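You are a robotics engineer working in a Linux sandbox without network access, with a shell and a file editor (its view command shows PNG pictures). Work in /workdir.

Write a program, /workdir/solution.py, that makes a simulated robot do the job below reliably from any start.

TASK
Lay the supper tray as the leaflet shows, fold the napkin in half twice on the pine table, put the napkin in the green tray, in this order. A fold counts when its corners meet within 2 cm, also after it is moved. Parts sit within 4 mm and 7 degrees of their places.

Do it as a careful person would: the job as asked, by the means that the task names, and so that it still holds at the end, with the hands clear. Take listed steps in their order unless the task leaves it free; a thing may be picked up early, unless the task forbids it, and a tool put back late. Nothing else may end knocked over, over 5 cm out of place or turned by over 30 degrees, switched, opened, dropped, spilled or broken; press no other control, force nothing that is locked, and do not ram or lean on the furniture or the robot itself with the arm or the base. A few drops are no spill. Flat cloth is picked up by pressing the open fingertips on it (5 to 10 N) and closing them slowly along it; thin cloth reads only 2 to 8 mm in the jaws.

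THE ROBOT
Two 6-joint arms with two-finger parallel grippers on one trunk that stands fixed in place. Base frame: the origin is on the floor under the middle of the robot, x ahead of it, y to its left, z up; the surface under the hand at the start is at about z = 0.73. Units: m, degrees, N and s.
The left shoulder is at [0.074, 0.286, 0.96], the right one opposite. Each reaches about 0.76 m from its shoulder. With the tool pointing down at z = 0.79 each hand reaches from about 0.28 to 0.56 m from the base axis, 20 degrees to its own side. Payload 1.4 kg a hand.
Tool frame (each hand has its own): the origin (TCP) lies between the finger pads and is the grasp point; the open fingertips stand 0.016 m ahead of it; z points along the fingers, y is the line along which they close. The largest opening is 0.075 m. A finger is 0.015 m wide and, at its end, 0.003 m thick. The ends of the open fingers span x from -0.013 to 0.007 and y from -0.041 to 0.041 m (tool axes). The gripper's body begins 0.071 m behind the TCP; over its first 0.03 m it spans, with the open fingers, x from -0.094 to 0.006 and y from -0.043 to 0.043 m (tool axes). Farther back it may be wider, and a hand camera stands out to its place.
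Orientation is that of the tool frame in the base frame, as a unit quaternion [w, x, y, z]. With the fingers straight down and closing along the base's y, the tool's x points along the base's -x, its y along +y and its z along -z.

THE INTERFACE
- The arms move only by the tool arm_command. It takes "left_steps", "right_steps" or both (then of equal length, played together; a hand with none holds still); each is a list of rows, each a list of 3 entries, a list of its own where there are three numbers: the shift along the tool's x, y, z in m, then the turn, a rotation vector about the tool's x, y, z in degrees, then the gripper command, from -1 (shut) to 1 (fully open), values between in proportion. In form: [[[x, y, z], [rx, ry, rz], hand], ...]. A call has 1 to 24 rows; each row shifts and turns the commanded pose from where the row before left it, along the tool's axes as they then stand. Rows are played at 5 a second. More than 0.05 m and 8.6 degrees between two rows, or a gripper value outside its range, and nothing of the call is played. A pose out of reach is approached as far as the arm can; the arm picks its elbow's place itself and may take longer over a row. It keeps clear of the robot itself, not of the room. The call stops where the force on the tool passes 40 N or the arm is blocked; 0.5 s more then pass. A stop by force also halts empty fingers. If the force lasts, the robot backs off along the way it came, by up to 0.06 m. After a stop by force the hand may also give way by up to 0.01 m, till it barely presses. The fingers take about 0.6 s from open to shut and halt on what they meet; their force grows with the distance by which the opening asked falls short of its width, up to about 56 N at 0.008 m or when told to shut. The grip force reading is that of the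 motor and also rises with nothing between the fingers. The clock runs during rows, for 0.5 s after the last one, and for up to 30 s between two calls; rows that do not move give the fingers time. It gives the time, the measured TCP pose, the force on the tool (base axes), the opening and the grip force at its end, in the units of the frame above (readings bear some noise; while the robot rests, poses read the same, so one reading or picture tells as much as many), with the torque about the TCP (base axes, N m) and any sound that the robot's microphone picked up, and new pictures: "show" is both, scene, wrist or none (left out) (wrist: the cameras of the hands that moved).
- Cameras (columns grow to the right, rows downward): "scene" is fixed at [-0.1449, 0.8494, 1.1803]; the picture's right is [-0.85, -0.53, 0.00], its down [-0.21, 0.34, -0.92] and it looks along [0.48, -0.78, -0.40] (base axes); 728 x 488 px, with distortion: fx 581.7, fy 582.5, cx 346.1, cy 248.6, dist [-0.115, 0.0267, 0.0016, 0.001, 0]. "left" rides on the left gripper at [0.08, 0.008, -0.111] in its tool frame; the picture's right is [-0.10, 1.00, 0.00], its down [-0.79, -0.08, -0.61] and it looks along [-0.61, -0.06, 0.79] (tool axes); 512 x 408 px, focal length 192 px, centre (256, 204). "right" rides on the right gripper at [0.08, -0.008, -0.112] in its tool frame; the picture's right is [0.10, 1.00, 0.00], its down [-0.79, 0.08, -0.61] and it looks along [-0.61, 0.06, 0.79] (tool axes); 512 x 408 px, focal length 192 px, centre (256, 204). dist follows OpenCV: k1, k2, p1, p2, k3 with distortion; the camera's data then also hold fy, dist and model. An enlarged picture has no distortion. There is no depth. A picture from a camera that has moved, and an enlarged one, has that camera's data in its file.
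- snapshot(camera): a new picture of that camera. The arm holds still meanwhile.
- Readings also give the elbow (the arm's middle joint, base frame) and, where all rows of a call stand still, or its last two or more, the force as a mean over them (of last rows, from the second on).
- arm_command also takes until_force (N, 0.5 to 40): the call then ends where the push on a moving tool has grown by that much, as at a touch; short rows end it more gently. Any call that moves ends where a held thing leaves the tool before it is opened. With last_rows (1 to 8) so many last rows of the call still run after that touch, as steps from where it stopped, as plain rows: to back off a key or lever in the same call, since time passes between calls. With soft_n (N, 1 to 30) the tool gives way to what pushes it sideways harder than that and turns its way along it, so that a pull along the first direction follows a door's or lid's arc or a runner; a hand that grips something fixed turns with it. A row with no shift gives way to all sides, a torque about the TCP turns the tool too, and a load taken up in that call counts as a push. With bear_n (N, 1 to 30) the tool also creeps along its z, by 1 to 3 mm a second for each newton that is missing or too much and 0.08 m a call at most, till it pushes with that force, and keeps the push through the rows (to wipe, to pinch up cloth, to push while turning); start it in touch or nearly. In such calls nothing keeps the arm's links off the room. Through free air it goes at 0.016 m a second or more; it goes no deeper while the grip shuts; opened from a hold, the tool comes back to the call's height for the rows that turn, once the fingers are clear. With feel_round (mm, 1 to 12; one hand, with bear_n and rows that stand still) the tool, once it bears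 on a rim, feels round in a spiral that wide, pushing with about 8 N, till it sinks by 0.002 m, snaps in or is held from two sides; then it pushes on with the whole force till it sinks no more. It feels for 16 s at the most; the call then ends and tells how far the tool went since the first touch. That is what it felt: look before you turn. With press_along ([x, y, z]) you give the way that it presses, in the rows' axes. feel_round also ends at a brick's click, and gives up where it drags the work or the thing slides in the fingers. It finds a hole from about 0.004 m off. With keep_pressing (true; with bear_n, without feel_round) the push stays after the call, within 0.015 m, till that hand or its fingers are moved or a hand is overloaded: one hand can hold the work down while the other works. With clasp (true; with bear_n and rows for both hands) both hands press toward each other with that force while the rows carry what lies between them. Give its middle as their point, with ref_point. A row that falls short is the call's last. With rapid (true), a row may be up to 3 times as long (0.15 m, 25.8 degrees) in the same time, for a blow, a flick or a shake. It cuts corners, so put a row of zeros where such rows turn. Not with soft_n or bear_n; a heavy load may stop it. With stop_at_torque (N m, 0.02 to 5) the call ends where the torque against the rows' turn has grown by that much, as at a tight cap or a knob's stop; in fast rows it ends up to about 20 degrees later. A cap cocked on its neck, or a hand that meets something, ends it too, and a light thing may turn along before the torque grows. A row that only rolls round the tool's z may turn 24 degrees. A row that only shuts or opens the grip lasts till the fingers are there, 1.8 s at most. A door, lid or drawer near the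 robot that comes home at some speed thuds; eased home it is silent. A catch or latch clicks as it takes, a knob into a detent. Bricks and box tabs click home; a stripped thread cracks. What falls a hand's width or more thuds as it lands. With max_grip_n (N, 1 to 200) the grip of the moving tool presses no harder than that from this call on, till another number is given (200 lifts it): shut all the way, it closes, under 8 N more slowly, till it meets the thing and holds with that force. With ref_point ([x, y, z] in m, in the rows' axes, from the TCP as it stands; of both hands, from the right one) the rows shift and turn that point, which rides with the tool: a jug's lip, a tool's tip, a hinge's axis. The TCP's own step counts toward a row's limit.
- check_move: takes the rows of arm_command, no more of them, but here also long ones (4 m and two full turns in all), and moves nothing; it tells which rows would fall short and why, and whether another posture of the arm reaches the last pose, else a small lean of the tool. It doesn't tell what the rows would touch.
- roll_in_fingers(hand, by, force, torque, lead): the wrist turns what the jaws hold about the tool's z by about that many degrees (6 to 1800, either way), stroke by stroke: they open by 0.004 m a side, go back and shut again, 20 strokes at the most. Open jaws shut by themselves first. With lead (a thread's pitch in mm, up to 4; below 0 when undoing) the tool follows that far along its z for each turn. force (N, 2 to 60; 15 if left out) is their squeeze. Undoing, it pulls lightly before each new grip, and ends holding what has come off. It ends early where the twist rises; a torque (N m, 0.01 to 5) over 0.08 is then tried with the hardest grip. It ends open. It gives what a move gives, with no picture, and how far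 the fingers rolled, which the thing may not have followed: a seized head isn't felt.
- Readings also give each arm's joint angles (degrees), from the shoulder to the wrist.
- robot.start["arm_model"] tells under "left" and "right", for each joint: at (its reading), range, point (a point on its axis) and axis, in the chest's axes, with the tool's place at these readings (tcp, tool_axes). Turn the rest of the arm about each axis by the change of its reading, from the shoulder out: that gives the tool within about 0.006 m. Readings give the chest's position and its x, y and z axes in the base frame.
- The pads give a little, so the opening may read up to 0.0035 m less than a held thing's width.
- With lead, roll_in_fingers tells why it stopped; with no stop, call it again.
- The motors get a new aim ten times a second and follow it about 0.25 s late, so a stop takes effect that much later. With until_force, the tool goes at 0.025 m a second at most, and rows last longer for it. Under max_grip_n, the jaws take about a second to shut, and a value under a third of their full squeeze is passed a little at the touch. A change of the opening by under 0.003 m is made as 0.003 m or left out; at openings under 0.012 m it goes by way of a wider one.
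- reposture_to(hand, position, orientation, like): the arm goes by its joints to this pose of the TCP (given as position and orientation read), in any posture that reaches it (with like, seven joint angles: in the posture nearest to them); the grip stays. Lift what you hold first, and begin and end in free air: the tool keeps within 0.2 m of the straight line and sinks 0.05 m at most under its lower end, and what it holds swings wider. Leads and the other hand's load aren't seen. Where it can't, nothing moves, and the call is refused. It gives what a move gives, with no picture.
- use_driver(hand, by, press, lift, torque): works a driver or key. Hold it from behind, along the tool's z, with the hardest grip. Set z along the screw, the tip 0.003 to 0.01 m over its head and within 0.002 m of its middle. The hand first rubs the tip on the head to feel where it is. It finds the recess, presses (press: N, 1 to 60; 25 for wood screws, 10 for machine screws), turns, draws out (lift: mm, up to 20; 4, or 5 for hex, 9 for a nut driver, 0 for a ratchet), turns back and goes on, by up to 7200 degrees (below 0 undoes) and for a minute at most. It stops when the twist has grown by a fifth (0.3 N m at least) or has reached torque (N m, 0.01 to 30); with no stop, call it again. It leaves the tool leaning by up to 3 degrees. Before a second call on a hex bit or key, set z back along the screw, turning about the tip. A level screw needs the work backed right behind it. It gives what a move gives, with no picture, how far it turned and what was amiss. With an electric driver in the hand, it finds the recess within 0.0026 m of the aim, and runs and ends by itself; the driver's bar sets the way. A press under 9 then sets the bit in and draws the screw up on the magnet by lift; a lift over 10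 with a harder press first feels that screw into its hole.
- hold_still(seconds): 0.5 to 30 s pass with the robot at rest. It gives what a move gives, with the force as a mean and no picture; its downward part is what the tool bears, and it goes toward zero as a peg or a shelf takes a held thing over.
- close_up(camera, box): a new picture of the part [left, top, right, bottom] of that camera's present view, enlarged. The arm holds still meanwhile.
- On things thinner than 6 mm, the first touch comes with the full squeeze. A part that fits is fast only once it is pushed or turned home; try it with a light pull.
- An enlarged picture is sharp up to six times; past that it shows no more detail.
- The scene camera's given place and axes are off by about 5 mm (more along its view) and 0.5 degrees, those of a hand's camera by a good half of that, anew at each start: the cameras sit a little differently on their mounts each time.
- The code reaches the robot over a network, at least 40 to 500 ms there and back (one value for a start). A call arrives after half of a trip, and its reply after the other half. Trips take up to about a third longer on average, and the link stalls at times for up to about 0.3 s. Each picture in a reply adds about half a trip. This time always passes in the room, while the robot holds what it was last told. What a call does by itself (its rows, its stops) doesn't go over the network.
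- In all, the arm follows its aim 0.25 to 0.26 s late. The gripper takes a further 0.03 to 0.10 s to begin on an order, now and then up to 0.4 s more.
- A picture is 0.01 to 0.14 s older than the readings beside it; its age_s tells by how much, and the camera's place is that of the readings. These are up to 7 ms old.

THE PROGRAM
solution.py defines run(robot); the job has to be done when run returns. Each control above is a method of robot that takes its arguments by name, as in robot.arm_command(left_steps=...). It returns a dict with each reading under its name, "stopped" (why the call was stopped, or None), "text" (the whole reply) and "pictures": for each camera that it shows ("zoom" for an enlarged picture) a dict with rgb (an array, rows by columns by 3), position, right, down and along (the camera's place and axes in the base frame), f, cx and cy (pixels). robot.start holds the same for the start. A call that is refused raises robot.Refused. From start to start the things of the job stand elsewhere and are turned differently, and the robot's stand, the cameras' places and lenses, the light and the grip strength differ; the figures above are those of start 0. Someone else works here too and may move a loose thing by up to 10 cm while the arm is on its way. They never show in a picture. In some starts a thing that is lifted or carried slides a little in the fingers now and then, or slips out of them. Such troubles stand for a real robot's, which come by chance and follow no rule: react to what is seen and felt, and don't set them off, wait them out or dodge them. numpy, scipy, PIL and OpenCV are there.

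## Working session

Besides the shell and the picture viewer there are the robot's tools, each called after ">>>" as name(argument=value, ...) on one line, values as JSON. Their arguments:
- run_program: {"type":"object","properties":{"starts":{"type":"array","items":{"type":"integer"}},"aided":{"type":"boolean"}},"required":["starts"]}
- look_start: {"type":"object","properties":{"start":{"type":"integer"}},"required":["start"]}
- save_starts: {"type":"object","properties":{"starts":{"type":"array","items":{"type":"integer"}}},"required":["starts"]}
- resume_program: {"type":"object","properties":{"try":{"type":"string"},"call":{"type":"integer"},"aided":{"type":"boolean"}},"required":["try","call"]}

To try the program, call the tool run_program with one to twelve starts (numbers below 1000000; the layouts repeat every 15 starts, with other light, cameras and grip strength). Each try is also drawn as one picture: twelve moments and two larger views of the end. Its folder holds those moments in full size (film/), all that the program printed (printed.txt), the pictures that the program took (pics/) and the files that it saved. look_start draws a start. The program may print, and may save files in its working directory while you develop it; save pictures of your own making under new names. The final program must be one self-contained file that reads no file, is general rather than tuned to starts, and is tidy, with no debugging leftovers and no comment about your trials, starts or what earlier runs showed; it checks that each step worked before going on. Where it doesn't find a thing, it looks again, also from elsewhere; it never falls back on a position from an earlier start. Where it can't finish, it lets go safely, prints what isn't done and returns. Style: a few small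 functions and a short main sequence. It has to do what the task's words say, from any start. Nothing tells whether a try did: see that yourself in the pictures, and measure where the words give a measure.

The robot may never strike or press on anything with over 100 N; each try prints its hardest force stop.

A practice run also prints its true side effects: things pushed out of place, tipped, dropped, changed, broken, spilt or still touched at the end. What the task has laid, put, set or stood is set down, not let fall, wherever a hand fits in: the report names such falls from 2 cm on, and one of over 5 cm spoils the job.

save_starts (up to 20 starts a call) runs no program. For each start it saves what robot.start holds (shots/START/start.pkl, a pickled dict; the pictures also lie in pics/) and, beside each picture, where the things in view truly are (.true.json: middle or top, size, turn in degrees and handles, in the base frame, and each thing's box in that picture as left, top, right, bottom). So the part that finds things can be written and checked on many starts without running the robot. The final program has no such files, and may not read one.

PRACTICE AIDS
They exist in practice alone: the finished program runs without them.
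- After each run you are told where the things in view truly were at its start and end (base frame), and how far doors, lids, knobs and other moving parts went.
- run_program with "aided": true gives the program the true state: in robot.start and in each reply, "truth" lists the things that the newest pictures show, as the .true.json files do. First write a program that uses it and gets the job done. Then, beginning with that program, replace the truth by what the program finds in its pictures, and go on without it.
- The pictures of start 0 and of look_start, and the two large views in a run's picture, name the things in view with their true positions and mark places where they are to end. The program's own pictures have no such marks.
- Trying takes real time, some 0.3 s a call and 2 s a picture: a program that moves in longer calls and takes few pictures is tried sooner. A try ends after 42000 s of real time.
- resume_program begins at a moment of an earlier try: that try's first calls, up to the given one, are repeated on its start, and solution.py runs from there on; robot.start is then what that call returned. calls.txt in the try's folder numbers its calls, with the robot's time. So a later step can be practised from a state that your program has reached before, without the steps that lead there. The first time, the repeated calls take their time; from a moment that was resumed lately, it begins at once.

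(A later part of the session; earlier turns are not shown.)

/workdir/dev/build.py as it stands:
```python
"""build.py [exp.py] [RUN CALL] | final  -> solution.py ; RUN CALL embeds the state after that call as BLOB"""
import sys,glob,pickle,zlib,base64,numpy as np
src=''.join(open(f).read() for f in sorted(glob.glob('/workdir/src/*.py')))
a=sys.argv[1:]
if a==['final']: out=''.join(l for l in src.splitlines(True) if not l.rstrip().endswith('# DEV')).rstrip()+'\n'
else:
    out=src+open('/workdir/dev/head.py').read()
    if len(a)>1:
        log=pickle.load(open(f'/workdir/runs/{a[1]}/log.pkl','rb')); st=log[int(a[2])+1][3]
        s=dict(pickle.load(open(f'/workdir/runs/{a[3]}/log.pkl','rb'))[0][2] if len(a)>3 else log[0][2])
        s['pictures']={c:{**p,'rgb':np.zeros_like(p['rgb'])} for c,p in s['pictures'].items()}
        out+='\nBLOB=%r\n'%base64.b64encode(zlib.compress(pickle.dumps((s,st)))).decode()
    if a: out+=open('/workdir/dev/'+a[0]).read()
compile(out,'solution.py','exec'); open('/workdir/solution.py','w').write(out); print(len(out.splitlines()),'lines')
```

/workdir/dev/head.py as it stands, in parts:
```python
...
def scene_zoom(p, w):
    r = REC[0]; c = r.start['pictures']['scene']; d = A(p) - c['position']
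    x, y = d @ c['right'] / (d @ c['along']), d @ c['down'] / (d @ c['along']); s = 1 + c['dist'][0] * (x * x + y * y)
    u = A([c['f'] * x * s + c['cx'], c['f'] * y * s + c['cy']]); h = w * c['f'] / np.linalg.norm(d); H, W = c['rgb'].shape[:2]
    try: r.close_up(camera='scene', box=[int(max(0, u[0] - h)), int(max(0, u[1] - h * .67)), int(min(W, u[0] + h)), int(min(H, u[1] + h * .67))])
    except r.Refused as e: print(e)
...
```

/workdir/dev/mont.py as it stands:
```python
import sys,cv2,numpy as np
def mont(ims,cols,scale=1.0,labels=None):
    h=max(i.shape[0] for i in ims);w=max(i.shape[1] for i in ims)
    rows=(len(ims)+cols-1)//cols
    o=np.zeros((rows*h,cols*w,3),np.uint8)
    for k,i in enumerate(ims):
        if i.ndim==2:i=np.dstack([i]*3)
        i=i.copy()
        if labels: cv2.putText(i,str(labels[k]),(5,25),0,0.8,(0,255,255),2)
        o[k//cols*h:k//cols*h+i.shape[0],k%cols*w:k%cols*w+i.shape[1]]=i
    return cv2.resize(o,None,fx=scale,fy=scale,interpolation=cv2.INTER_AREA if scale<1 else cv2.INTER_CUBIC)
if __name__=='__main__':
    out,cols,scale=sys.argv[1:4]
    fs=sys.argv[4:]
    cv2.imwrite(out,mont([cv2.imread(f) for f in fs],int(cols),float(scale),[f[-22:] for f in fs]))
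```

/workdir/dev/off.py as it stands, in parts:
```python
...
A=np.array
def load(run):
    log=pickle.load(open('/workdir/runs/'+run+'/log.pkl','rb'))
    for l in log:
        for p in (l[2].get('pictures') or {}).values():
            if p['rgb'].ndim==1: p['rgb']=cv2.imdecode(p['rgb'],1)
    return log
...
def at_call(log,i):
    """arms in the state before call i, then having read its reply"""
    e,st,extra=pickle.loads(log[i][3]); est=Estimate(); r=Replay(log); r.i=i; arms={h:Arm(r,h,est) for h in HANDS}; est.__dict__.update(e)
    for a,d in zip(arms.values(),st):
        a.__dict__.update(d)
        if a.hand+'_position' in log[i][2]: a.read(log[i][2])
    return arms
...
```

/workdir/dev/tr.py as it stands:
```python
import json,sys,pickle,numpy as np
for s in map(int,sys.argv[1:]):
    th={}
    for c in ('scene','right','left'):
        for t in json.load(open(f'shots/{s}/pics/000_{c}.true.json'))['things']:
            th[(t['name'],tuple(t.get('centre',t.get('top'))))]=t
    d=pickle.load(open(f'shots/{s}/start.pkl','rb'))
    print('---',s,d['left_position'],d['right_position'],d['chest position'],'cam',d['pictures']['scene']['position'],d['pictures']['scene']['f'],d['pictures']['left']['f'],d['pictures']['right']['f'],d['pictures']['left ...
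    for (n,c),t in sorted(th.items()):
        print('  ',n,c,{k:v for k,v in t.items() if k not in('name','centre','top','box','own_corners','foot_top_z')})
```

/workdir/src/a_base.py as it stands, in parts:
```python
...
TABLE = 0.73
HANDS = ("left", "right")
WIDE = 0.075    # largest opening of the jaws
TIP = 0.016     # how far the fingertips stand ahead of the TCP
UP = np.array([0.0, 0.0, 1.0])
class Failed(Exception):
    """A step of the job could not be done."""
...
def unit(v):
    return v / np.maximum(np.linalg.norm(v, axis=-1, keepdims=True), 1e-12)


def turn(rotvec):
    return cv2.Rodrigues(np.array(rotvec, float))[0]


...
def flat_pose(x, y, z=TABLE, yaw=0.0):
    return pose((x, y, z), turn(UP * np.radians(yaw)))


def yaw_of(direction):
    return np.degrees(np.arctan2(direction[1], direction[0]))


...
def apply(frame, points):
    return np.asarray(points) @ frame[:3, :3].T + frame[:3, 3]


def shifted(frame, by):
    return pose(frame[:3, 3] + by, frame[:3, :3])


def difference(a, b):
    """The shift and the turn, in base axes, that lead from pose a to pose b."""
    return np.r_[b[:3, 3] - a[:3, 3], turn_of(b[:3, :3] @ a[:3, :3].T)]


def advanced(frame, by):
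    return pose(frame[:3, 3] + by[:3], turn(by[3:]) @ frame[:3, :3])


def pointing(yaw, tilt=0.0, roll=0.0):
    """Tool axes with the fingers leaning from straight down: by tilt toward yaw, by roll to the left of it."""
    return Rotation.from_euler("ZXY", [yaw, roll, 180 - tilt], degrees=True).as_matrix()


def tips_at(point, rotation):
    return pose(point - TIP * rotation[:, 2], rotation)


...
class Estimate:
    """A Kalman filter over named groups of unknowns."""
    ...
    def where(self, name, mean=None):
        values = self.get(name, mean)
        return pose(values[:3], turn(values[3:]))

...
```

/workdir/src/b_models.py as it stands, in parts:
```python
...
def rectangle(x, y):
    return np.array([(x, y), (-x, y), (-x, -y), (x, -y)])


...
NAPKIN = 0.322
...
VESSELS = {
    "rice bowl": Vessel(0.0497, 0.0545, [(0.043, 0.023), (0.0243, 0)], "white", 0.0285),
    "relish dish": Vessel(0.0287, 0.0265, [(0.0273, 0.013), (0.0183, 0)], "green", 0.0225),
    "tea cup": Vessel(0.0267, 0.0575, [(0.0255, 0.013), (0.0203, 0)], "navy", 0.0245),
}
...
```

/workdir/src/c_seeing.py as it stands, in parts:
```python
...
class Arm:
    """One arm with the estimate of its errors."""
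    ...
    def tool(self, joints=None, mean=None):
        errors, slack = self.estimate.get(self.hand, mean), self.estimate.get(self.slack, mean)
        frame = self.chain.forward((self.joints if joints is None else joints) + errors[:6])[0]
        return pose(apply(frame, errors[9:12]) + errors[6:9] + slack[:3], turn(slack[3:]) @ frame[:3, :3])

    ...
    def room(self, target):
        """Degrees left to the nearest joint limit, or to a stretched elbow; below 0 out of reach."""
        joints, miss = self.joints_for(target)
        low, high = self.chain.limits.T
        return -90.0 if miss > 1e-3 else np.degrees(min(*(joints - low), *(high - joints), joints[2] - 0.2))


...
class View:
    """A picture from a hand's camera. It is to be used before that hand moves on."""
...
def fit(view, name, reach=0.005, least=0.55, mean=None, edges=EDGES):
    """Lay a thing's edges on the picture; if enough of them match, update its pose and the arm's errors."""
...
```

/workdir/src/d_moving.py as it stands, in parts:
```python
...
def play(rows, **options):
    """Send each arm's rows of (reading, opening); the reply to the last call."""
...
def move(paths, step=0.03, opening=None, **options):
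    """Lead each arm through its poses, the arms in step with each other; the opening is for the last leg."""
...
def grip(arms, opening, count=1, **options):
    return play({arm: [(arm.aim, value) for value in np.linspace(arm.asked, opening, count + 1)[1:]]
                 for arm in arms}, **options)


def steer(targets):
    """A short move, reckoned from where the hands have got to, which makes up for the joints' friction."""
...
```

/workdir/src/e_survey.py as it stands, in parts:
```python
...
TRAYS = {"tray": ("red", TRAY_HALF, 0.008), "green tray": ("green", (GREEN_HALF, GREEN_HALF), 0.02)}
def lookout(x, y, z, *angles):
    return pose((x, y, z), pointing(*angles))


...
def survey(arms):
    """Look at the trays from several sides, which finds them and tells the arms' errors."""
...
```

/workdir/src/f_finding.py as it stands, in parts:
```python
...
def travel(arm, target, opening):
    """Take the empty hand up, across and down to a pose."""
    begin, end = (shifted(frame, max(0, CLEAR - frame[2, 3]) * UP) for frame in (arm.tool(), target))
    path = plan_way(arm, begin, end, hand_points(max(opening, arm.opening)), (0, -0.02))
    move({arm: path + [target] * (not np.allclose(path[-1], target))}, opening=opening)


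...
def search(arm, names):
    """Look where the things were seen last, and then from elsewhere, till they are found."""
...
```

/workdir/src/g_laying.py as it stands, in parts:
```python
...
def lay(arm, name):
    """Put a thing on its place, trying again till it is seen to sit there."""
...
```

View /workdir/dev/m1.jpg

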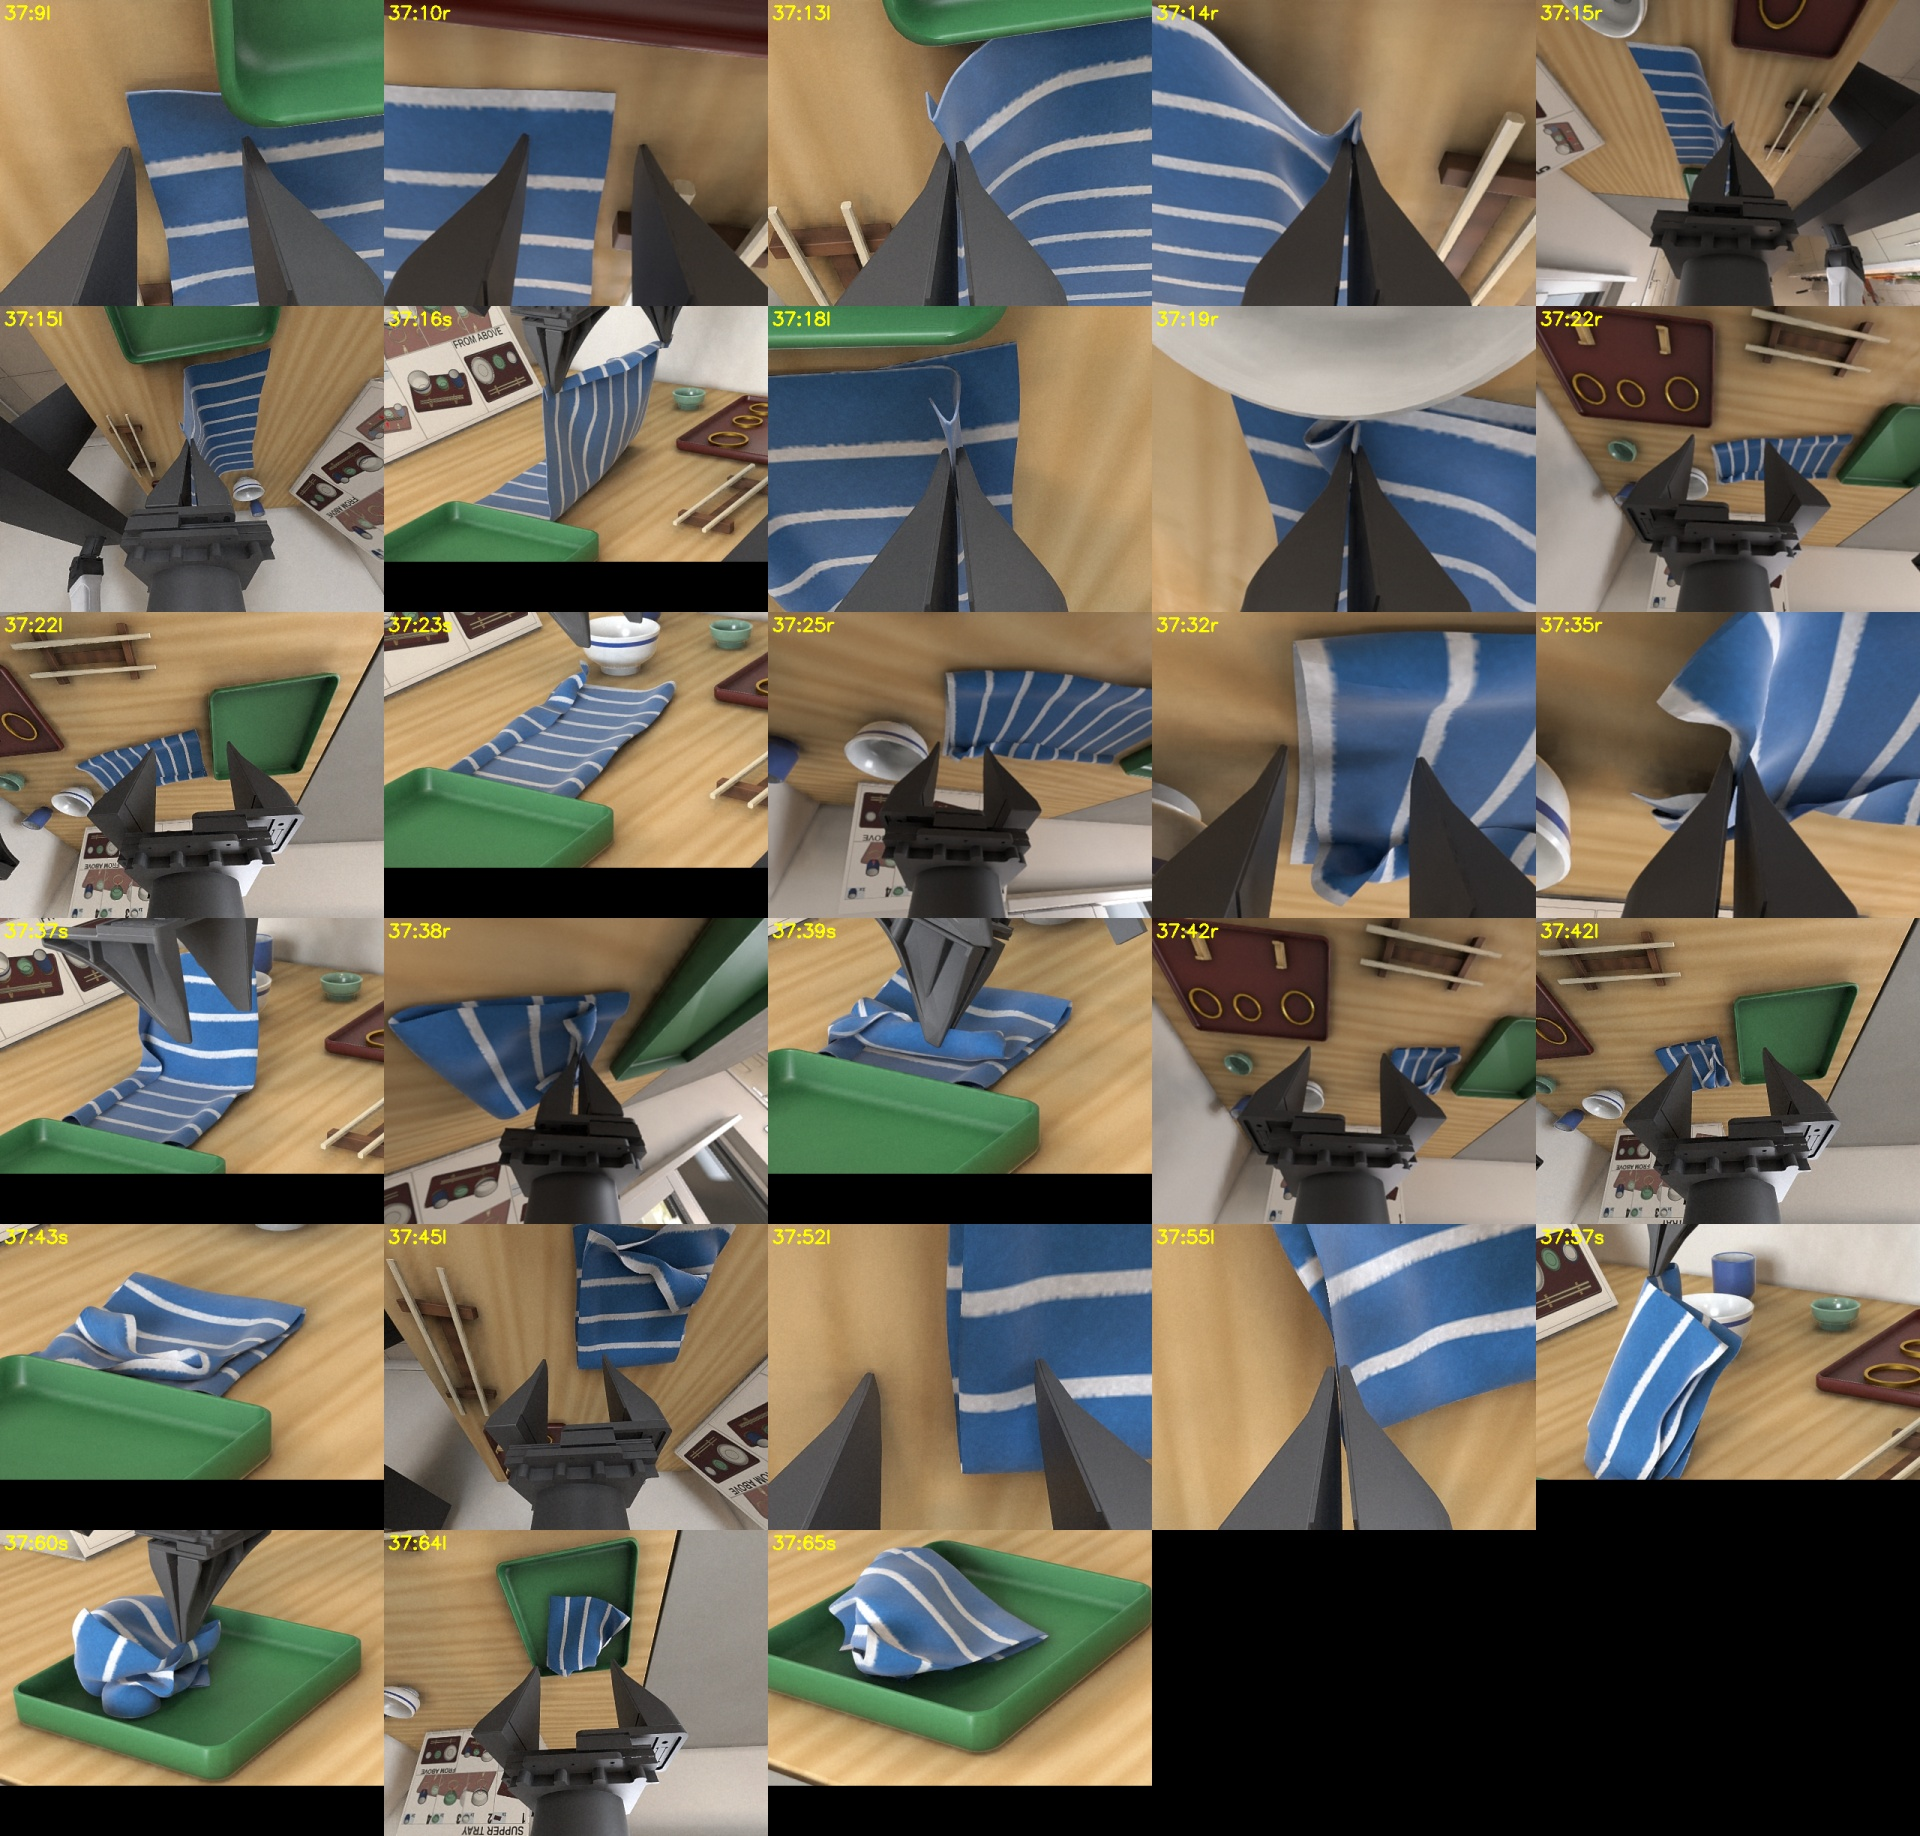

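```bash
cd /workdir/dev && cat > t20.py <<'E'
from off import *
log=load('012_start45'); arms=at_call(log,10); L,R=arms['left'],arms['right']
for a in (L,R): a.estimate.mean[a.estimate.slots[a.hand]]=0
print(np.degrees(L.chain.limits).round())
X,Y=np.eye(3)[:2]
def rng(a,p,Rm,d):
    ok=[l for l in range(-60,91,5) if a.room(tips_at(A(p),turn(np.cross(d,UP)*np.radians(l))@Rm))>8]
    return '%3d..%3d'%(ok[0],ok[-1]) if ok else '   --   '
for a,y,yaw in((L,.13,-90),(L,.03,-90),(R,-.14,90),(R,-.24,90)):
    print(a.hand,y,'x=',[.3,.35,.4,.45,.5,.55,.6,.65,.7])
    for h in(0,.08,.16,.24,.30,.34): print('  h',h,[rng(a,(x,y,TABLE+h),pointing(yaw,10),X) for x in(.3,.35,.4,.45,.5,.55,.6,.65,.7)])
for a,x in((R,.45),(R,.55)):
    print(a.hand,'tilt range; x',x,'y=',[-.25,-.2,-.1,0,.05,.1,.15])
    for h in(0,.16,.30): print('  h',h,[rng(a,(x,y,TABLE+h),pointing(0,0),X) for y in(-.25,-.2,-.1,0,.05,.1,.15)])
E
python3 t20.py | tr -d "',"; cd ..; for i in $(seq 0 14); do python3 dev/tr.py $i | grep -E "rice bowl|tea cup|relish" | awk '{printf "%s %s%s ", $2,$3,$4}'; echo " <- $i"; done
```

```text
[[-148.  173.]
 [ -88.  118.]
 [   2.  175.]
 [ -88.   88.]
 [   2.  178.]
 [-118.  118.]]
left 0.13 x= [0.3 0.35 0.4 0.45 0.5 0.55 0.6 0.65 0.7]
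  h 0 [-45.. 55 -35.. 55 -30.. 60 -20.. 60 -10.. 65   0.. 70  10.. 75  20.. 85  35.. 90]
  h 0.08 [-35.. 65 -30.. 65 -20.. 65 -15.. 70  -5.. 70   0.. 75  10.. 80  25.. 85  35.. 90]
  h 0.16 [-25.. 65 -15.. 75 -10.. 75  -5.. 75   0.. 80  10.. 80  15.. 85  30.. 90  40.. 90]
  h 0.24 [ -5.. 80   0.. 85   0.. 85   5.. 85  10.. 90  15.. 90  25.. 90  35.. 90  45.. 90]
  h 0.3 [ 10.. 85  10.. 90  10.. 90  15.. 90  20.. 90  25.. 90  35.. 90  40.. 90  50.. 90]
  h 0.34 [ 20.. 90  20.. 90  20.. 90  20.. 90  25.. 90  30.. 90  40.. 90  45.. 90  55.. 90]
left 0.03 x= [0.3 0.35 0.4 0.45 0.5 0.55 0.6 0.65 0.7]
  h 0 [-40.. 75 -30.. 70 -20.. 70 -15.. 70   0.. 75  10.. 80  20.. 85  30.. 90  45.. 90]
  h 0.08 [-30.. 80 -25.. 75 -15.. 75 -10.. 75   0.. 80  10.. 85  20.. 90  35.. 90  45.. 90]
  h 0.16 [-20.. 80 -15.. 80  -5.. 80   0.. 85  10.. 85  15.. 90  25.. 90  40.. 90  50.. 90]
  h 0.24 [ -5.. 85   0.. 85   5.. 90  10.. 90  20.. 90  25.. 90  35.. 90  45.. 90  55.. 90]
  h 0.3 [ 10.. 90  15.. 90  15.. 90  20.. 90  25.. 90  35.. 90  40.. 90  50.. 90  65.. 90]
  h 0.34 [ 20.. 90  25.. 90  25.. 90  30.. 90  35.. 90  40.. 90  50.. 90  60.. 90  70.. 90]
right -0.14 x= [0.3 0.35 0.4 0.45 0.5 0.55 0.6 0.65 0.7]
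  h 0 [-45.. 55 -35.. 55 -30.. 55 -20.. 60 -10.. 65   0.. 70  10.. 75  20.. 85  30.. 90]
  h 0.08 [-35.. 55 -30.. 65 -20.. 65 -15.. 70  -5.. 70   0.. 75  10.. 80  20.. 85  35.. 90]
  h 0.16 [-25.. 65 -15.. 70 -10.. 75  -5.. 75   0.. 80  10.. 80  15.. 85  25.. 90  40.. 90]
  h 0.24 [ -5.. 75  -5.. 80   0.. 85   5.. 85  10.. 90  15.. 90  25.. 90  35.. 90  45.. 90]
  h 0.3 [ 10.. 85  10.. 90  10.. 90  15.. 90  20.. 90  25.. 90  30.. 90  40.. 90  50.. 90]
  h 0.34 [ 20.. 90  20.. 90  20.. 90  20.. 90  25.. 90  30.. 90  40.. 90  45.. 90  55.. 90]
right -0.24 x= [0.3 0.35 0.4 0.45 0.5 0.55 0.6 0.65 0.7]
  h 0 [-45.. 25 -40.. 35 -30.. 50 -25.. 55 -15.. 60  -5.. 65   5.. 70  15.. 80  25.. 85]
  h 0.08 [-35.. 30 -30.. 40 -25.. 50 -15.. 60 -10.. 65   0.. 70   5.. 75  20.. 80  30.. 90]
  h 0.16 [-20.. 45 -15.. 50 -10.. 60  -5.. 70   0.. 75   5.. 80  15.. 85  20.. 90  35.. 90]
  h 0.24 [ -5.. 65   0.. 65   0.. 70   5.. 85  10.. 85  15.. 90  20.. 90  30.. 90  40.. 90]
  h 0.3 [ 10.. 75  10.. 80  10.. 85  15.. 90  20.. 90  20.. 90  30.. 90  35.. 90  45.. 90]
  h 0.34 [ 20.. 85  20.. 85  20.. 90  20.. 90  25.. 90  30.. 90  35.. 90  40.. 90  50.. 90]
right tilt range; x 0.45 y= [-0.25 -0.2 -0.1 0 0.05 0.1 0.15]
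  h 0 [-15.. 60 -15.. 60 -10.. 70   0.. 80  10.. 85  20.. 85  35.. 90]
  h 0.16 [  0.. 80   0.. 80   5.. 85  10.. 90  20.. 90  30.. 90  45.. 90]
  h 0.3 [ 20.. 90  20.. 90  25.. 90  35.. 90  40.. 90  50.. 90  65.. 90]
right tilt range; x 0.55 y= [-0.25 -0.2 -0.1 0 0.05 0.1 0.15]
  h 0 [  5.. 70   5.. 70  10.. 75  25.. 85  30.. 90  40.. 90  55.. 90]
  h 0.16 [ 10.. 85  15.. 85  20.. 90  30.. 90  40.. 90  50.. 90  60.. 90]
  h 0.3 [ 30.. 90  30.. 90  35.. 90  50.. 90  55.. 90  65.. 90  75.. 90]
dish (0.62,-0.396, bowl (0.555,-0.229, cup (0.498,-0.352,  <- 0
dish (0.606,-0.365, bowl (0.477,-0.196, cup (0.466,-0.363,  <- 1
dish (0.48,-0.416, bowl (0.527,-0.211, cup (0.563,-0.382,  <- 2
dish (0.44,-0.312, bowl (0.502,-0.192, cup (0.56,-0.415,  <- 3
dish (0.555,-0.375, bowl (0.593,-0.245, cup (0.656,-0.368,  <- 4
dish (0.693,-0.255, bowl (0.551,-0.182, cup (0.689,-0.398,  <- 5
dish (0.717,-0.376, bowl (0.517,-0.218, cup (0.495,-0.363,  <- 6
dish (0.544,-0.357, bowl (0.62,-0.2, cup (0.695,-0.385,  <- 7
dish (0.445,-0.322, bowl (0.533,-0.195, cup (0.55,-0.338,  <- 8
dish (0.693,-0.307, bowl (0.616,-0.17, cup (0.561,-0.358,  <- 9
dish (0.547,-0.458, bowl (0.601,-0.277, cup (0.65,-0.457,  <- 10
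dish (0.514,-0.416, bowl (0.57,-0.18, cup (0.516,-0.33,  <- 11
dish (0.625,-0.339, bowl (0.494,-0.279, cup (0.429,-0.463,  <- 12
dish (0.569,-0.304, bowl (0.527,-0.175, cup (0.519,-0.417,  <- 13
dish (0.623,-0.267, bowl (0.632,-0.486, cup (0.487,-0.494,  <- 14
```

```bash
cd /workdir && cat > dev/e8.py <<'E'
flat=lambda p:A([p[0],p[1],TABLE])
X,Y=np.eye(3)[:2]
def least_tilt(arm,points,yaw,lo=0):
    for tilt in range(lo,51,5):
        if all(arm.room(tips_at(p,pointing(yaw,tilt)))>8 for p in points): return tilt
    raise Failed('no tilt')
def leaned(arm,p,R,d,lo=0):
    for lean in (*range(lo,61,5),-10,-20,-30,-40):
        t=tips_at(p,turn(np.cross(d,UP)*np.radians(lean))@R)
        if arm.room(t)>8: return t
    raise Failed('no lean')
def scoop(E,s,m=.012,thick=.0013,F=6,n=6):
    """E: arm -> (edge point, outward normal, rotation)"""
    arms=list(E); w=s+m; G={}
    for a,(e,nn,R) in E.items(): G[a]=tips_at(e+nn*(m-s)/2,turn(np.cross(UP,nn)*thick/w)@R)
    x=move({a:[shifted(g,UP*.06)] for a,g in G.items()},opening=w,show='wrist')
    for a in arms:
        v=View(a,x['pictures'][a.hand])
        for nm in TRAYS: fit(v,nm,.007)
    for h in(.025,.01): steer({a:shifted(g,UP*h) for a,g in G.items()})
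    grip(arms,w,7,bear_n=F,max_grip_n=200)
    for a in arms: d=difference(G[a],a.tool()); print('touch',(d[:3]*1e3).round(1),np.degrees(d[3:]).round(1))
    for _ in range(3):
        x=play({a:[(shifted(a.aim,-E[a][1]*(a.opening-o)/2),o) for o in np.linspace(a.opening,0,n+1)[1:]] for a in arms},bear_n=F)
        if not x['stopped']: break
        n=2
    move({a:[shifted(a.tool(),UP*.055-E[a][1]*.01)] for a in arms},step=.012); tips(arms)
    print('HELD',[round(a.opening*1e3,1) for a in arms])
    if min(a.opening for a in arms)<.0004: raise Failed('empty')
def tips(aa):
    for a in aa: a.robot.close_up(camera=a.hand,box=[146,90,366,266])
def main(r):
    est=Estimate(); arms=[Arm(r,h,est) for h in HANDS]; r.arms=arms; left,right=arms
    survey(arms)
    lays={(53,2):0,(56,2):5,(51,4):7,(49,2):8,(45,5):11,(54,5):9}
    key=min(lays,key=lambda k:np.hypot(*(A(k)/100-A(r.T['napkin']['centre'])[:2]))); n=lays[key]
    move({left:[lookout(.33,.4,.93,0,0)]}); search(right,list(VESSELS)); lay(right,'rice bowl')
    travel(right,lookout(.36,-.2,.88,80,10),WIDE); move({left:[lookout(.36,.22,.88,-80,10)]})
    W=est.where('tray')@np.linalg.inv(flat_pose(*r.T['supper tray']['centre'][:2]))
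    def nap(tag=''):
        t=r.T['napkin']; C=A(t['own_corners']); print('  napkin',tag,t['own_corners'],t['top_z'],t['lies_open'],'d',[round(np.linalg.norm(C[i]-C[j])*1e3) for i,j in((0,3),(1,2),(0,1),(2,3),(0,2),(1,3))]); return apply(W,C)
    C=nap()
    s1,lean1,s2,optB,s3={0:(.036,0,.04,0,.04),5:(.044,0,.045,1,.045),7:(.036,25,.04,1,.05),8:(.044,25,.045,0,.04),11:(.04,0,.04,0,.05)}[n]
    print('LAY',n,s1,lean1,s2,optB,s3)
    sg={left:1,right:-1}; IN=.025
    near={left:flat(C[2]),right:flat(C[3])}; u=unit(near[left]-near[right]); nn=np.cross(UP,u)
    scoop({a:(near[a]-sg[a]*u*IN,nn,pointing(yaw_of(-sg[a]*u),10)) for a in arms},s1)
    tray=est.where('tray'); green=est.where('green tray')
    x0=max(tray[0,3]+.085+.025,.42); yc=apply(green,np.c_[rectangle(.1,.1),np.zeros(4)])[:,1].min()-.03-.161
    R={a:pointing(-sg[a]*90,10) for a in arms}; half=.161-IN-.003
    at=lambda a,s,h:leaned(a,A([x0+s,yc+sg[a]*half,TABLE+h]),R[a],X,lean1)
    L=NAPKIN-s1
    move({a:[leaned(a,apply(a.tool(),[0,0,TIP])+[.03,0,.09],R[a],X),at(a,0,L-.03),at(a,-.03,L+.012)] for a in arms},step=.02); scene_zoom(A([x0,yc,.85]),.28); nap('hang')
    move({a:[at(a,.03,L-.02),at(a,.165,L-.15)] for a in arms},step=.015,show='wrist'); scene_zoom(A([x0+.08,yc,.8]),.25)
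    C=nap('turn'); far={left:flat(C[1]),right:flat(C[0])}; u=unit(far[left]-far[right]); d=np.cross(u,UP); mid=(far[left]+far[right])/2; print('x0',x0,yc,mid,d)
    at=lambda a,s,h:leaned(a,mid+sg[a]*u*half+d*(s+s1)+UP*h,pointing(yaw_of(-sg[a]*u),10),d,lean1)
    move({a:[at(a,.06,.085),at(a,.02,.04),at(a,0,.012)] for a in arms},step=.015); tips(arms); nap('down')
    grip(arms,.04,3); move({a:[at(a,0,.06)] for a in arms},step=.015)
    move({a:[lookout(x0-.04,yc+sg[a]*.14,.90,0,10)] for a in arms},opening=WIDE,show='wrist'); scene_zoom(mid+d*.08,.2)
    C=nap('FOLD1')
    move({left:[lookout(.33,.36,.93,0,-5)]})
    el,er=flat((C[1]+C[2])/2),flat((C[0]+C[3])/2); u=unit(el-er); d=np.cross(u,UP); er=er+d*.078
    L=NAPKIN-s2
    if optB:
        tilt=least_tilt(right,[er+UP*.06],yaw_of(d)); v=turn(UP*np.radians(30))@X; p0=A([x0+.045,yc,TABLE])-v*.08; R2=pointing(-60,tilt)
    else:
        v=Y; p0=A([x0+.03,yc-.11,TABLE]); tilt=least_tilt(right,[er+UP*.06,p0+UP*(L+.012),p0+v*.165+UP*(L-.15)],0); R2=pointing(0,tilt)
    R=pointing(yaw_of(d),tilt); print('tilt',tilt)
    scoop({right:(er,-u,R)},s2,thick=.0026)
    at=lambda s,h:leaned(right,p0+v*s+UP*h,R2,v)
    mid=advanced(right.tool(),difference(right.tool(),at(-.03,L+.012))/2)
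    move({right:[leaned(right,apply(mid,[0,0,TIP]),mid[:3,:3],X),at(-.03,L+.012)]},step=.02); scene_zoom(p0+UP*.12,.28); nap('hang')
    move({right:[at(.03,L-.02),at(.165,L-.15)]},step=.015,show='wrist'); scene_zoom(p0+v*.08+UP*.05,.2)
    C=nap('turn'); print('p0',p0,v); w=unit(flat(apply(right.tool(),[0,0,TIP]))-flat((C[1]+C[2])/2)); v2=turn(UP*np.arctan2(.078,.16))@w
    p0=flat((C[1]+C[2])/2)+np.cross(v,UP)*.078; print('p0',p0,v2)
    move({right:[at(s2+.06,.085),at(s2+.02,.042),at(s2,.015)]},step=.015,show='wrist'); scene_zoom(p0+v*.08,.14); nap('down')
    grip([right],.04,3); move({right:[at(s2,.07)]},step=.015)
    move({right:[lookout(.42,-.1,.90,0,10)]},opening=WIDE,show='wrist'); scene_zoom(p0+v*.08,.14)
    C=nap('FOLD2'); c=flat(C.mean(0))
    move({right:[lookout(.33,-.3,.93,0,0)]})
    e=c+v*.158+np.cross(v,UP)*.078; face=np.cross(v,UP)
    tilt=least_tilt(left,[e-v*.02+UP*.06,e-v*.06+UP*.16],yaw_of(face)); R=pointing(yaw_of(face),tilt); print('tilt',tilt)
    scoop({left:(e,v,R)},s3,m=.018,thick=.005)
    L=.16-s3; move({left:[leaned(left,e-v*.06+UP*(L+.05),R,-v)]},step=.015); scene_zoom(e+UP*.1,.16); nap('carry')
    g=green[:3,1]; R=turn(UP*np.radians(yaw_of(g)-yaw_of(v)))@R
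    at=lambda s,h:leaned(left,green[:3,3]+g*s+UP*(h+.005),R,-g)
    move({left:[at(-.13,L+.05)]},step=.02)
    move({left:[at(-.11,L+.005),at(-.05,L-.015),at(0,.06)]},step=.012); scene_zoom(green[:3,3]+UP*.04,.16); nap('mid')
    move({left:[at(.08-s3,.018)]},step=.012); nap('down')
    grip([left],.04,3); move({left:[at(.08-s3,.07)]},step=.015)
    move({left:[leaned(left,green[:3,3]+[-.03,0,.17],pointing(0),X)]},opening=WIDE,show='wrist'); scene_zoom(green[:3,3],.14); nap('TRAY')
E
python3 dev/build.py e8.py
```

```text
1113 lines
```

>>> run_program(starts=[30,35,37,38,41], aided=true)

```text
start 30: the program ran to its end; ended at 185 s after 119 calls; force stops 0; side effects: none; picture: runs/013_start30/film.png
truly, at the start (base frame, m): rice bowl middle [0.555, -0.229, 0.757], turned 175.0 degrees; relish dish middle [0.62, -0.396, 0.743], turned 120.0 degrees; tea cup middle [0.498, -0.352, 0.759], turned 41.0 degrees; long chopstick middle [0.271, 0.068, 0.747], turned 75.0 degrees; long chopstick middle [0.308, 0.058, 0.747], turned 75.0 degrees; napkin middle [0.53, 0.02, 0.73], its own corners [[0.693, -0.151, 0.731], [0.698, 0.172, 0.731], [0.376, 0.184, 0.731], [0.37, -0.138, 0.731]], 100% lying open; pine table top [0.598, -0.01, 0.73], turned 90.0 degrees; basket top [0.486, 0.309, 0.735], turned -77.0 degrees; chopstick stand middle [0.29, 0.063, 0.736], turned -105.0 degrees; supper tray middle [0.333, -0.285, 0.742], turned -90.0 degrees; green tray middle [0.486, 0.309, 0.745], turned -77.0 degrees
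truly, at the end (base frame, m): rice bowl middle [0.355, -0.206, 0.762], turned 176.0 degrees; relish dish middle [0.62, -0.396, 0.743], turned 120.0 degrees; tea cup middle [0.498, -0.352, 0.759], turned 41.0 degrees; long chopstick middle [0.271, 0.068, 0.747], turned 75.0 degrees; long chopstick middle [0.308, 0.058, 0.747], turned 75.0 degrees; napkin middle [0.473, -0.036, 0.74], its own corners [[0.439, -0.086, 0.743], [0.422, -0.081, 0.731], [0.393, -0.121, 0.734], [0.456, -0.07, 0.737]], 26% lying open; pine table top [0.598, -0.01, 0.73], turned 90.0 degrees; basket top [0.486, 0.309, 0.735], turned -77.0 degrees; supper tray middle [0.333, -0.285, 0.742], turned -90.0 degrees; chopstick stand middle [0.29, 0.063, 0.736], turned -105.0 degrees; green tray middle [0.486, 0.309, 0.745], turned -77.0 degrees; supper tray leaflet middle [0.827, -0.09, 0.863], turned -89.0 degrees

start 35: the program ran to its end; ended at 99 s after 72 calls; force stops 0; side effects: su napkin is still touched; picture: runs/013_start35/film.png
truly, at the start (base frame, m): rice bowl middle [0.551, -0.182, 0.757], turned -3.0 degrees; relish dish middle [0.693, -0.255, 0.743], turned -23.0 degrees; tea cup middle [0.689, -0.398, 0.759], turned 164.0 degrees; long chopstick middle [0.317, 0.026, 0.747], turned 75.0 degrees; long chopstick middle [0.354, 0.016, 0.747], turned 75.0 degrees; napkin middle [0.565, 0.021, 0.73], its own corners [[0.734, -0.143, 0.731], [0.727, 0.179, 0.731], [0.404, 0.177, 0.731], [0.412, -0.144, 0.731]], 100% lying open; pine table top [0.648, -0.01, 0.73], turned 90.0 degrees; basket top [0.406, 0.296, 0.735], turned -75.0 degrees; chopstick stand middle [0.335, 0.021, 0.736], turned -105.0 degrees; supper tray middle [0.383, -0.285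, 0.742], turned -90.0 degrees; green tray middle [0.406, 0.296, 0.745], turned -75.0 degrees
truly, at the end (base frame, m): rice bowl middle [0.405, -0.205, 0.762], turned 0.0 degrees; relish dish middle [0.693, -0.255, 0.743], turned -23.0 degrees; tea cup middle [0.689, -0.398, 0.759], turned 164.0 degrees; long chopstick middle [0.317, 0.026, 0.747], turned 75.0 degrees; long chopstick middle [0.354, 0.016, 0.747], turned 75.0 degrees; napkin middle [0.567, -0.025, 0.734], its own corners [[0.478, -0.188, 0.731], [0.484, 0.135, 0.731], [0.545, 0.124, 0.732], [0.523, -0.172, 0.738]], 51% lying open; pine table top [0.648, -0.01, 0.73], turned 90.0 degrees; basket top [0.406, 0.296, 0.735], turned -75.0 degrees; green tray middle [0.406, 0.296, 0.745], turned -75.0 degrees; supper tray middle [0.383, -0.285, 0.742], turned -90.0 degrees; chopstick stand middle [0.335, 0.021, 0.736], turned -105.0 degrees; lunch box leaflet middle [0.627, -0.225, 0.498], turned -90.0 degrees; supper tray leaflet middle [0.897, -0.178, 0.863], turned -81.0 degrees

start 37: the program ran to its end; ended at 106 s after 73 calls; force stops 0; side effects: su napkin is still touched; picture: runs/013_start37/film.png
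truly, at the start (base frame, m): rice bowl middle [0.62, -0.2, 0.757], turned -170.0 degrees; relish dish middle [0.544, -0.357, 0.743], turned 109.0 degrees; tea cup middle [0.695, -0.385, 0.759], turned 22.0 degrees; long chopstick middle [0.29, 0.008, 0.747], turned 87.0 degrees; long chopstick middle [0.328, 0.005, 0.747], turned 87.0 degrees; napkin middle [0.507, 0.036, 0.731], its own corners [[0.673, -0.132, 0.731], [0.672, 0.191, 0.731], [0.351, 0.195, 0.735], [0.35, -0.124, 0.731]], 100% lying open; pine table top [0.648, -0.01, 0.73], turned 90.0 degrees; basket top [0.482, 0.301, 0.735], turned -89.0 degrees; chopstick stand middle [0.309, 0.006, 0.736], turned -93.0 degrees; supper tray middle [0.383, -0.285, 0.742], turned -90.0 degrees; green tray middle [0.482, 0.301, 0.745], turned -89.0 degrees
truly, at the end (base frame, m): rice bowl middle [0.406, -0.206, 0.762], turned -169.0 degrees; relish dish middle [0.544, -0.357, 0.743], turned 109.0 degrees; tea cup middle [0.695, -0.385, 0.759], turned 22.0 degrees; long chopstick middle [0.29, 0.008, 0.747], turned 87.0 degrees; long chopstick middle [0.328, 0.005, 0.747], turned 87.0 degrees; napkin middle [0.556, 0.01, 0.734], its own corners [[0.506, -0.159, 0.731], [0.469, 0.16, 0.731], [0.491, 0.159, 0.732], [0.529, -0.148, 0.733]], 47% lying open; pine table top [0.648, -0.01, 0.73], turned 90.0 degrees; basket top [0.482, 0.301, 0.735], turned -89.0 degrees; green tray middle [0.482, 0.301, 0.745], turned -89.0 degrees; supper tray middle [0.383, -0.285, 0.742], turned -90.0 degrees; chopstick stand middle [0.309, 0.006, 0.736], turned -93.0 degrees; supper tray leaflet middle [0.9, -0.092, 0.863], turned -88.0 degrees

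start 38: the program ran to its end; ended at 126 s after 89 calls; force stops 0; side effects: none; picture: runs/013_start38/film.png
truly, at the start (base frame, m): rice bowl middle [0.533, -0.195, 0.757], turned -135.0 degrees; relish dish middle [0.445, -0.322, 0.743], turned 145.0 degrees; tea cup middle [0.55, -0.338, 0.759], turned -26.0 degrees; long chopstick middle [0.235, 0.055, 0.747], turned 88.0 degrees; long chopstick middle [0.273, 0.053, 0.747], turned 88.0 degrees; napkin middle [0.487, 0.024, 0.731], its own corners [[0.653, -0.145, 0.731], [0.654, 0.178, 0.731], [0.331, 0.186, 0.731], [0.33, -0.137, 0.731]], 100% lying open; pine table top [0.548, -0.01, 0.73], turned 90.0 degrees; basket top [0.354, 0.319, 0.735], turned -100.0 degrees; chopstick stand middle [0.254, 0.054, 0.736], turned -92.0 degrees; supper tray middle [0.283, -0.285, 0.742], turned -90.0 degrees; green tray middle [0.354, 0.319, 0.745], turned -100.0 degrees
truly, at the end (base frame, m): rice bowl middle [0.306, -0.206, 0.762], turned -133.0 degrees; relish dish middle [0.445, -0.322, 0.743], turned 145.0 degrees; tea cup middle [0.55, -0.338, 0.759], turned -26.0 degrees; long chopstick middle [0.235, 0.055, 0.747], turned 88.0 degrees; long chopstick middle [0.273, 0.053, 0.747], turned 88.0 degrees; napkin middle [0.436, -0.025, 0.738], its own corners [[0.388, -0.028, 0.75], [0.352, -0.101, 0.731], [0.382, -0.095, 0.731], [0.376, -0.059, 0.732]], 28% lying open; pine table top [0.548, -0.01, 0.73], turned 90.0 degrees; supper tray middle [0.283, -0.285, 0.742], turned -90.0 degrees; chopstick stand middle [0.254, 0.054, 0.736], turned -92.0 degrees; green tray middle [0.354, 0.319, 0.745], turned -100.0 degrees; supper tray leaflet middle [0.761, -0.09, 0.863],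 turned -81.0 degrees

start 41: the program ran to its end; ended at 93 s after 82 calls; force stops 0; side effects: su napkin is still touched; picture: runs/013_start41/film.png
truly, at the start (base frame, m): rice bowl middle [0.57, -0.18, 0.757], turned -69.0 degrees; relish dish middle [0.514, -0.416, 0.743], turned 4.0 degrees; tea cup middle [0.516, -0.33, 0.759], turned -162.0 degrees; long chopstick middle [0.223, 0.01, 0.747], turned 101.0 degrees; long chopstick middle [0.26, 0.017, 0.747], turned 101.0 degrees; napkin middle [0.452, 0.048, 0.73], its own corners [[0.608, -0.129, 0.731], [0.627, 0.193, 0.731], [0.305, 0.218, 0.731], [0.286, -0.104, 0.731]], 100% lying open; pine table top [0.548, -0.01, 0.73], turned 90.0 degrees; basket top [0.296, 0.334, 0.735], turned -92.0 degrees; chopstick stand middle [0.242, 0.013, 0.736], turned -79.0 degrees; supper tray middle [0.283, -0.285, 0.742], turned -90.0 degrees; green tray middle [0.296, 0.334, 0.745], turned -92.0 degrees
truly, at the end (base frame, m): rice bowl middle [0.306, -0.207, 0.762], turned -73.0 degrees; tea cup middle [0.516, -0.33, 0.759], turned -162.0 degrees; long chopstick middle [0.224, 0.01, 0.747], turned 101.0 degrees; long chopstick middle [0.297, 0.017, 0.742], turned 78.0 degrees; napkin middle [0.452, 0.053, 0.735], its own corners [[0.607, -0.123, 0.731], [0.616, 0.201, 0.731], [0.351, 0.209, 0.776], [0.285, -0.088, 0.731]], 94% lying open; pine table top [0.548, -0.01, 0.73], turned 90.0 degrees; basket top [0.296, 0.334, 0.735], turned -92.0 degrees; chopstick stand middle [0.242, 0.014, 0.736], turned -79.0 degrees; green tray middle [0.296, 0.334, 0.745], turned -92.0 degrees; supper tray middle [0.283, -0.285, 0.742], turned -90.0 degrees
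```

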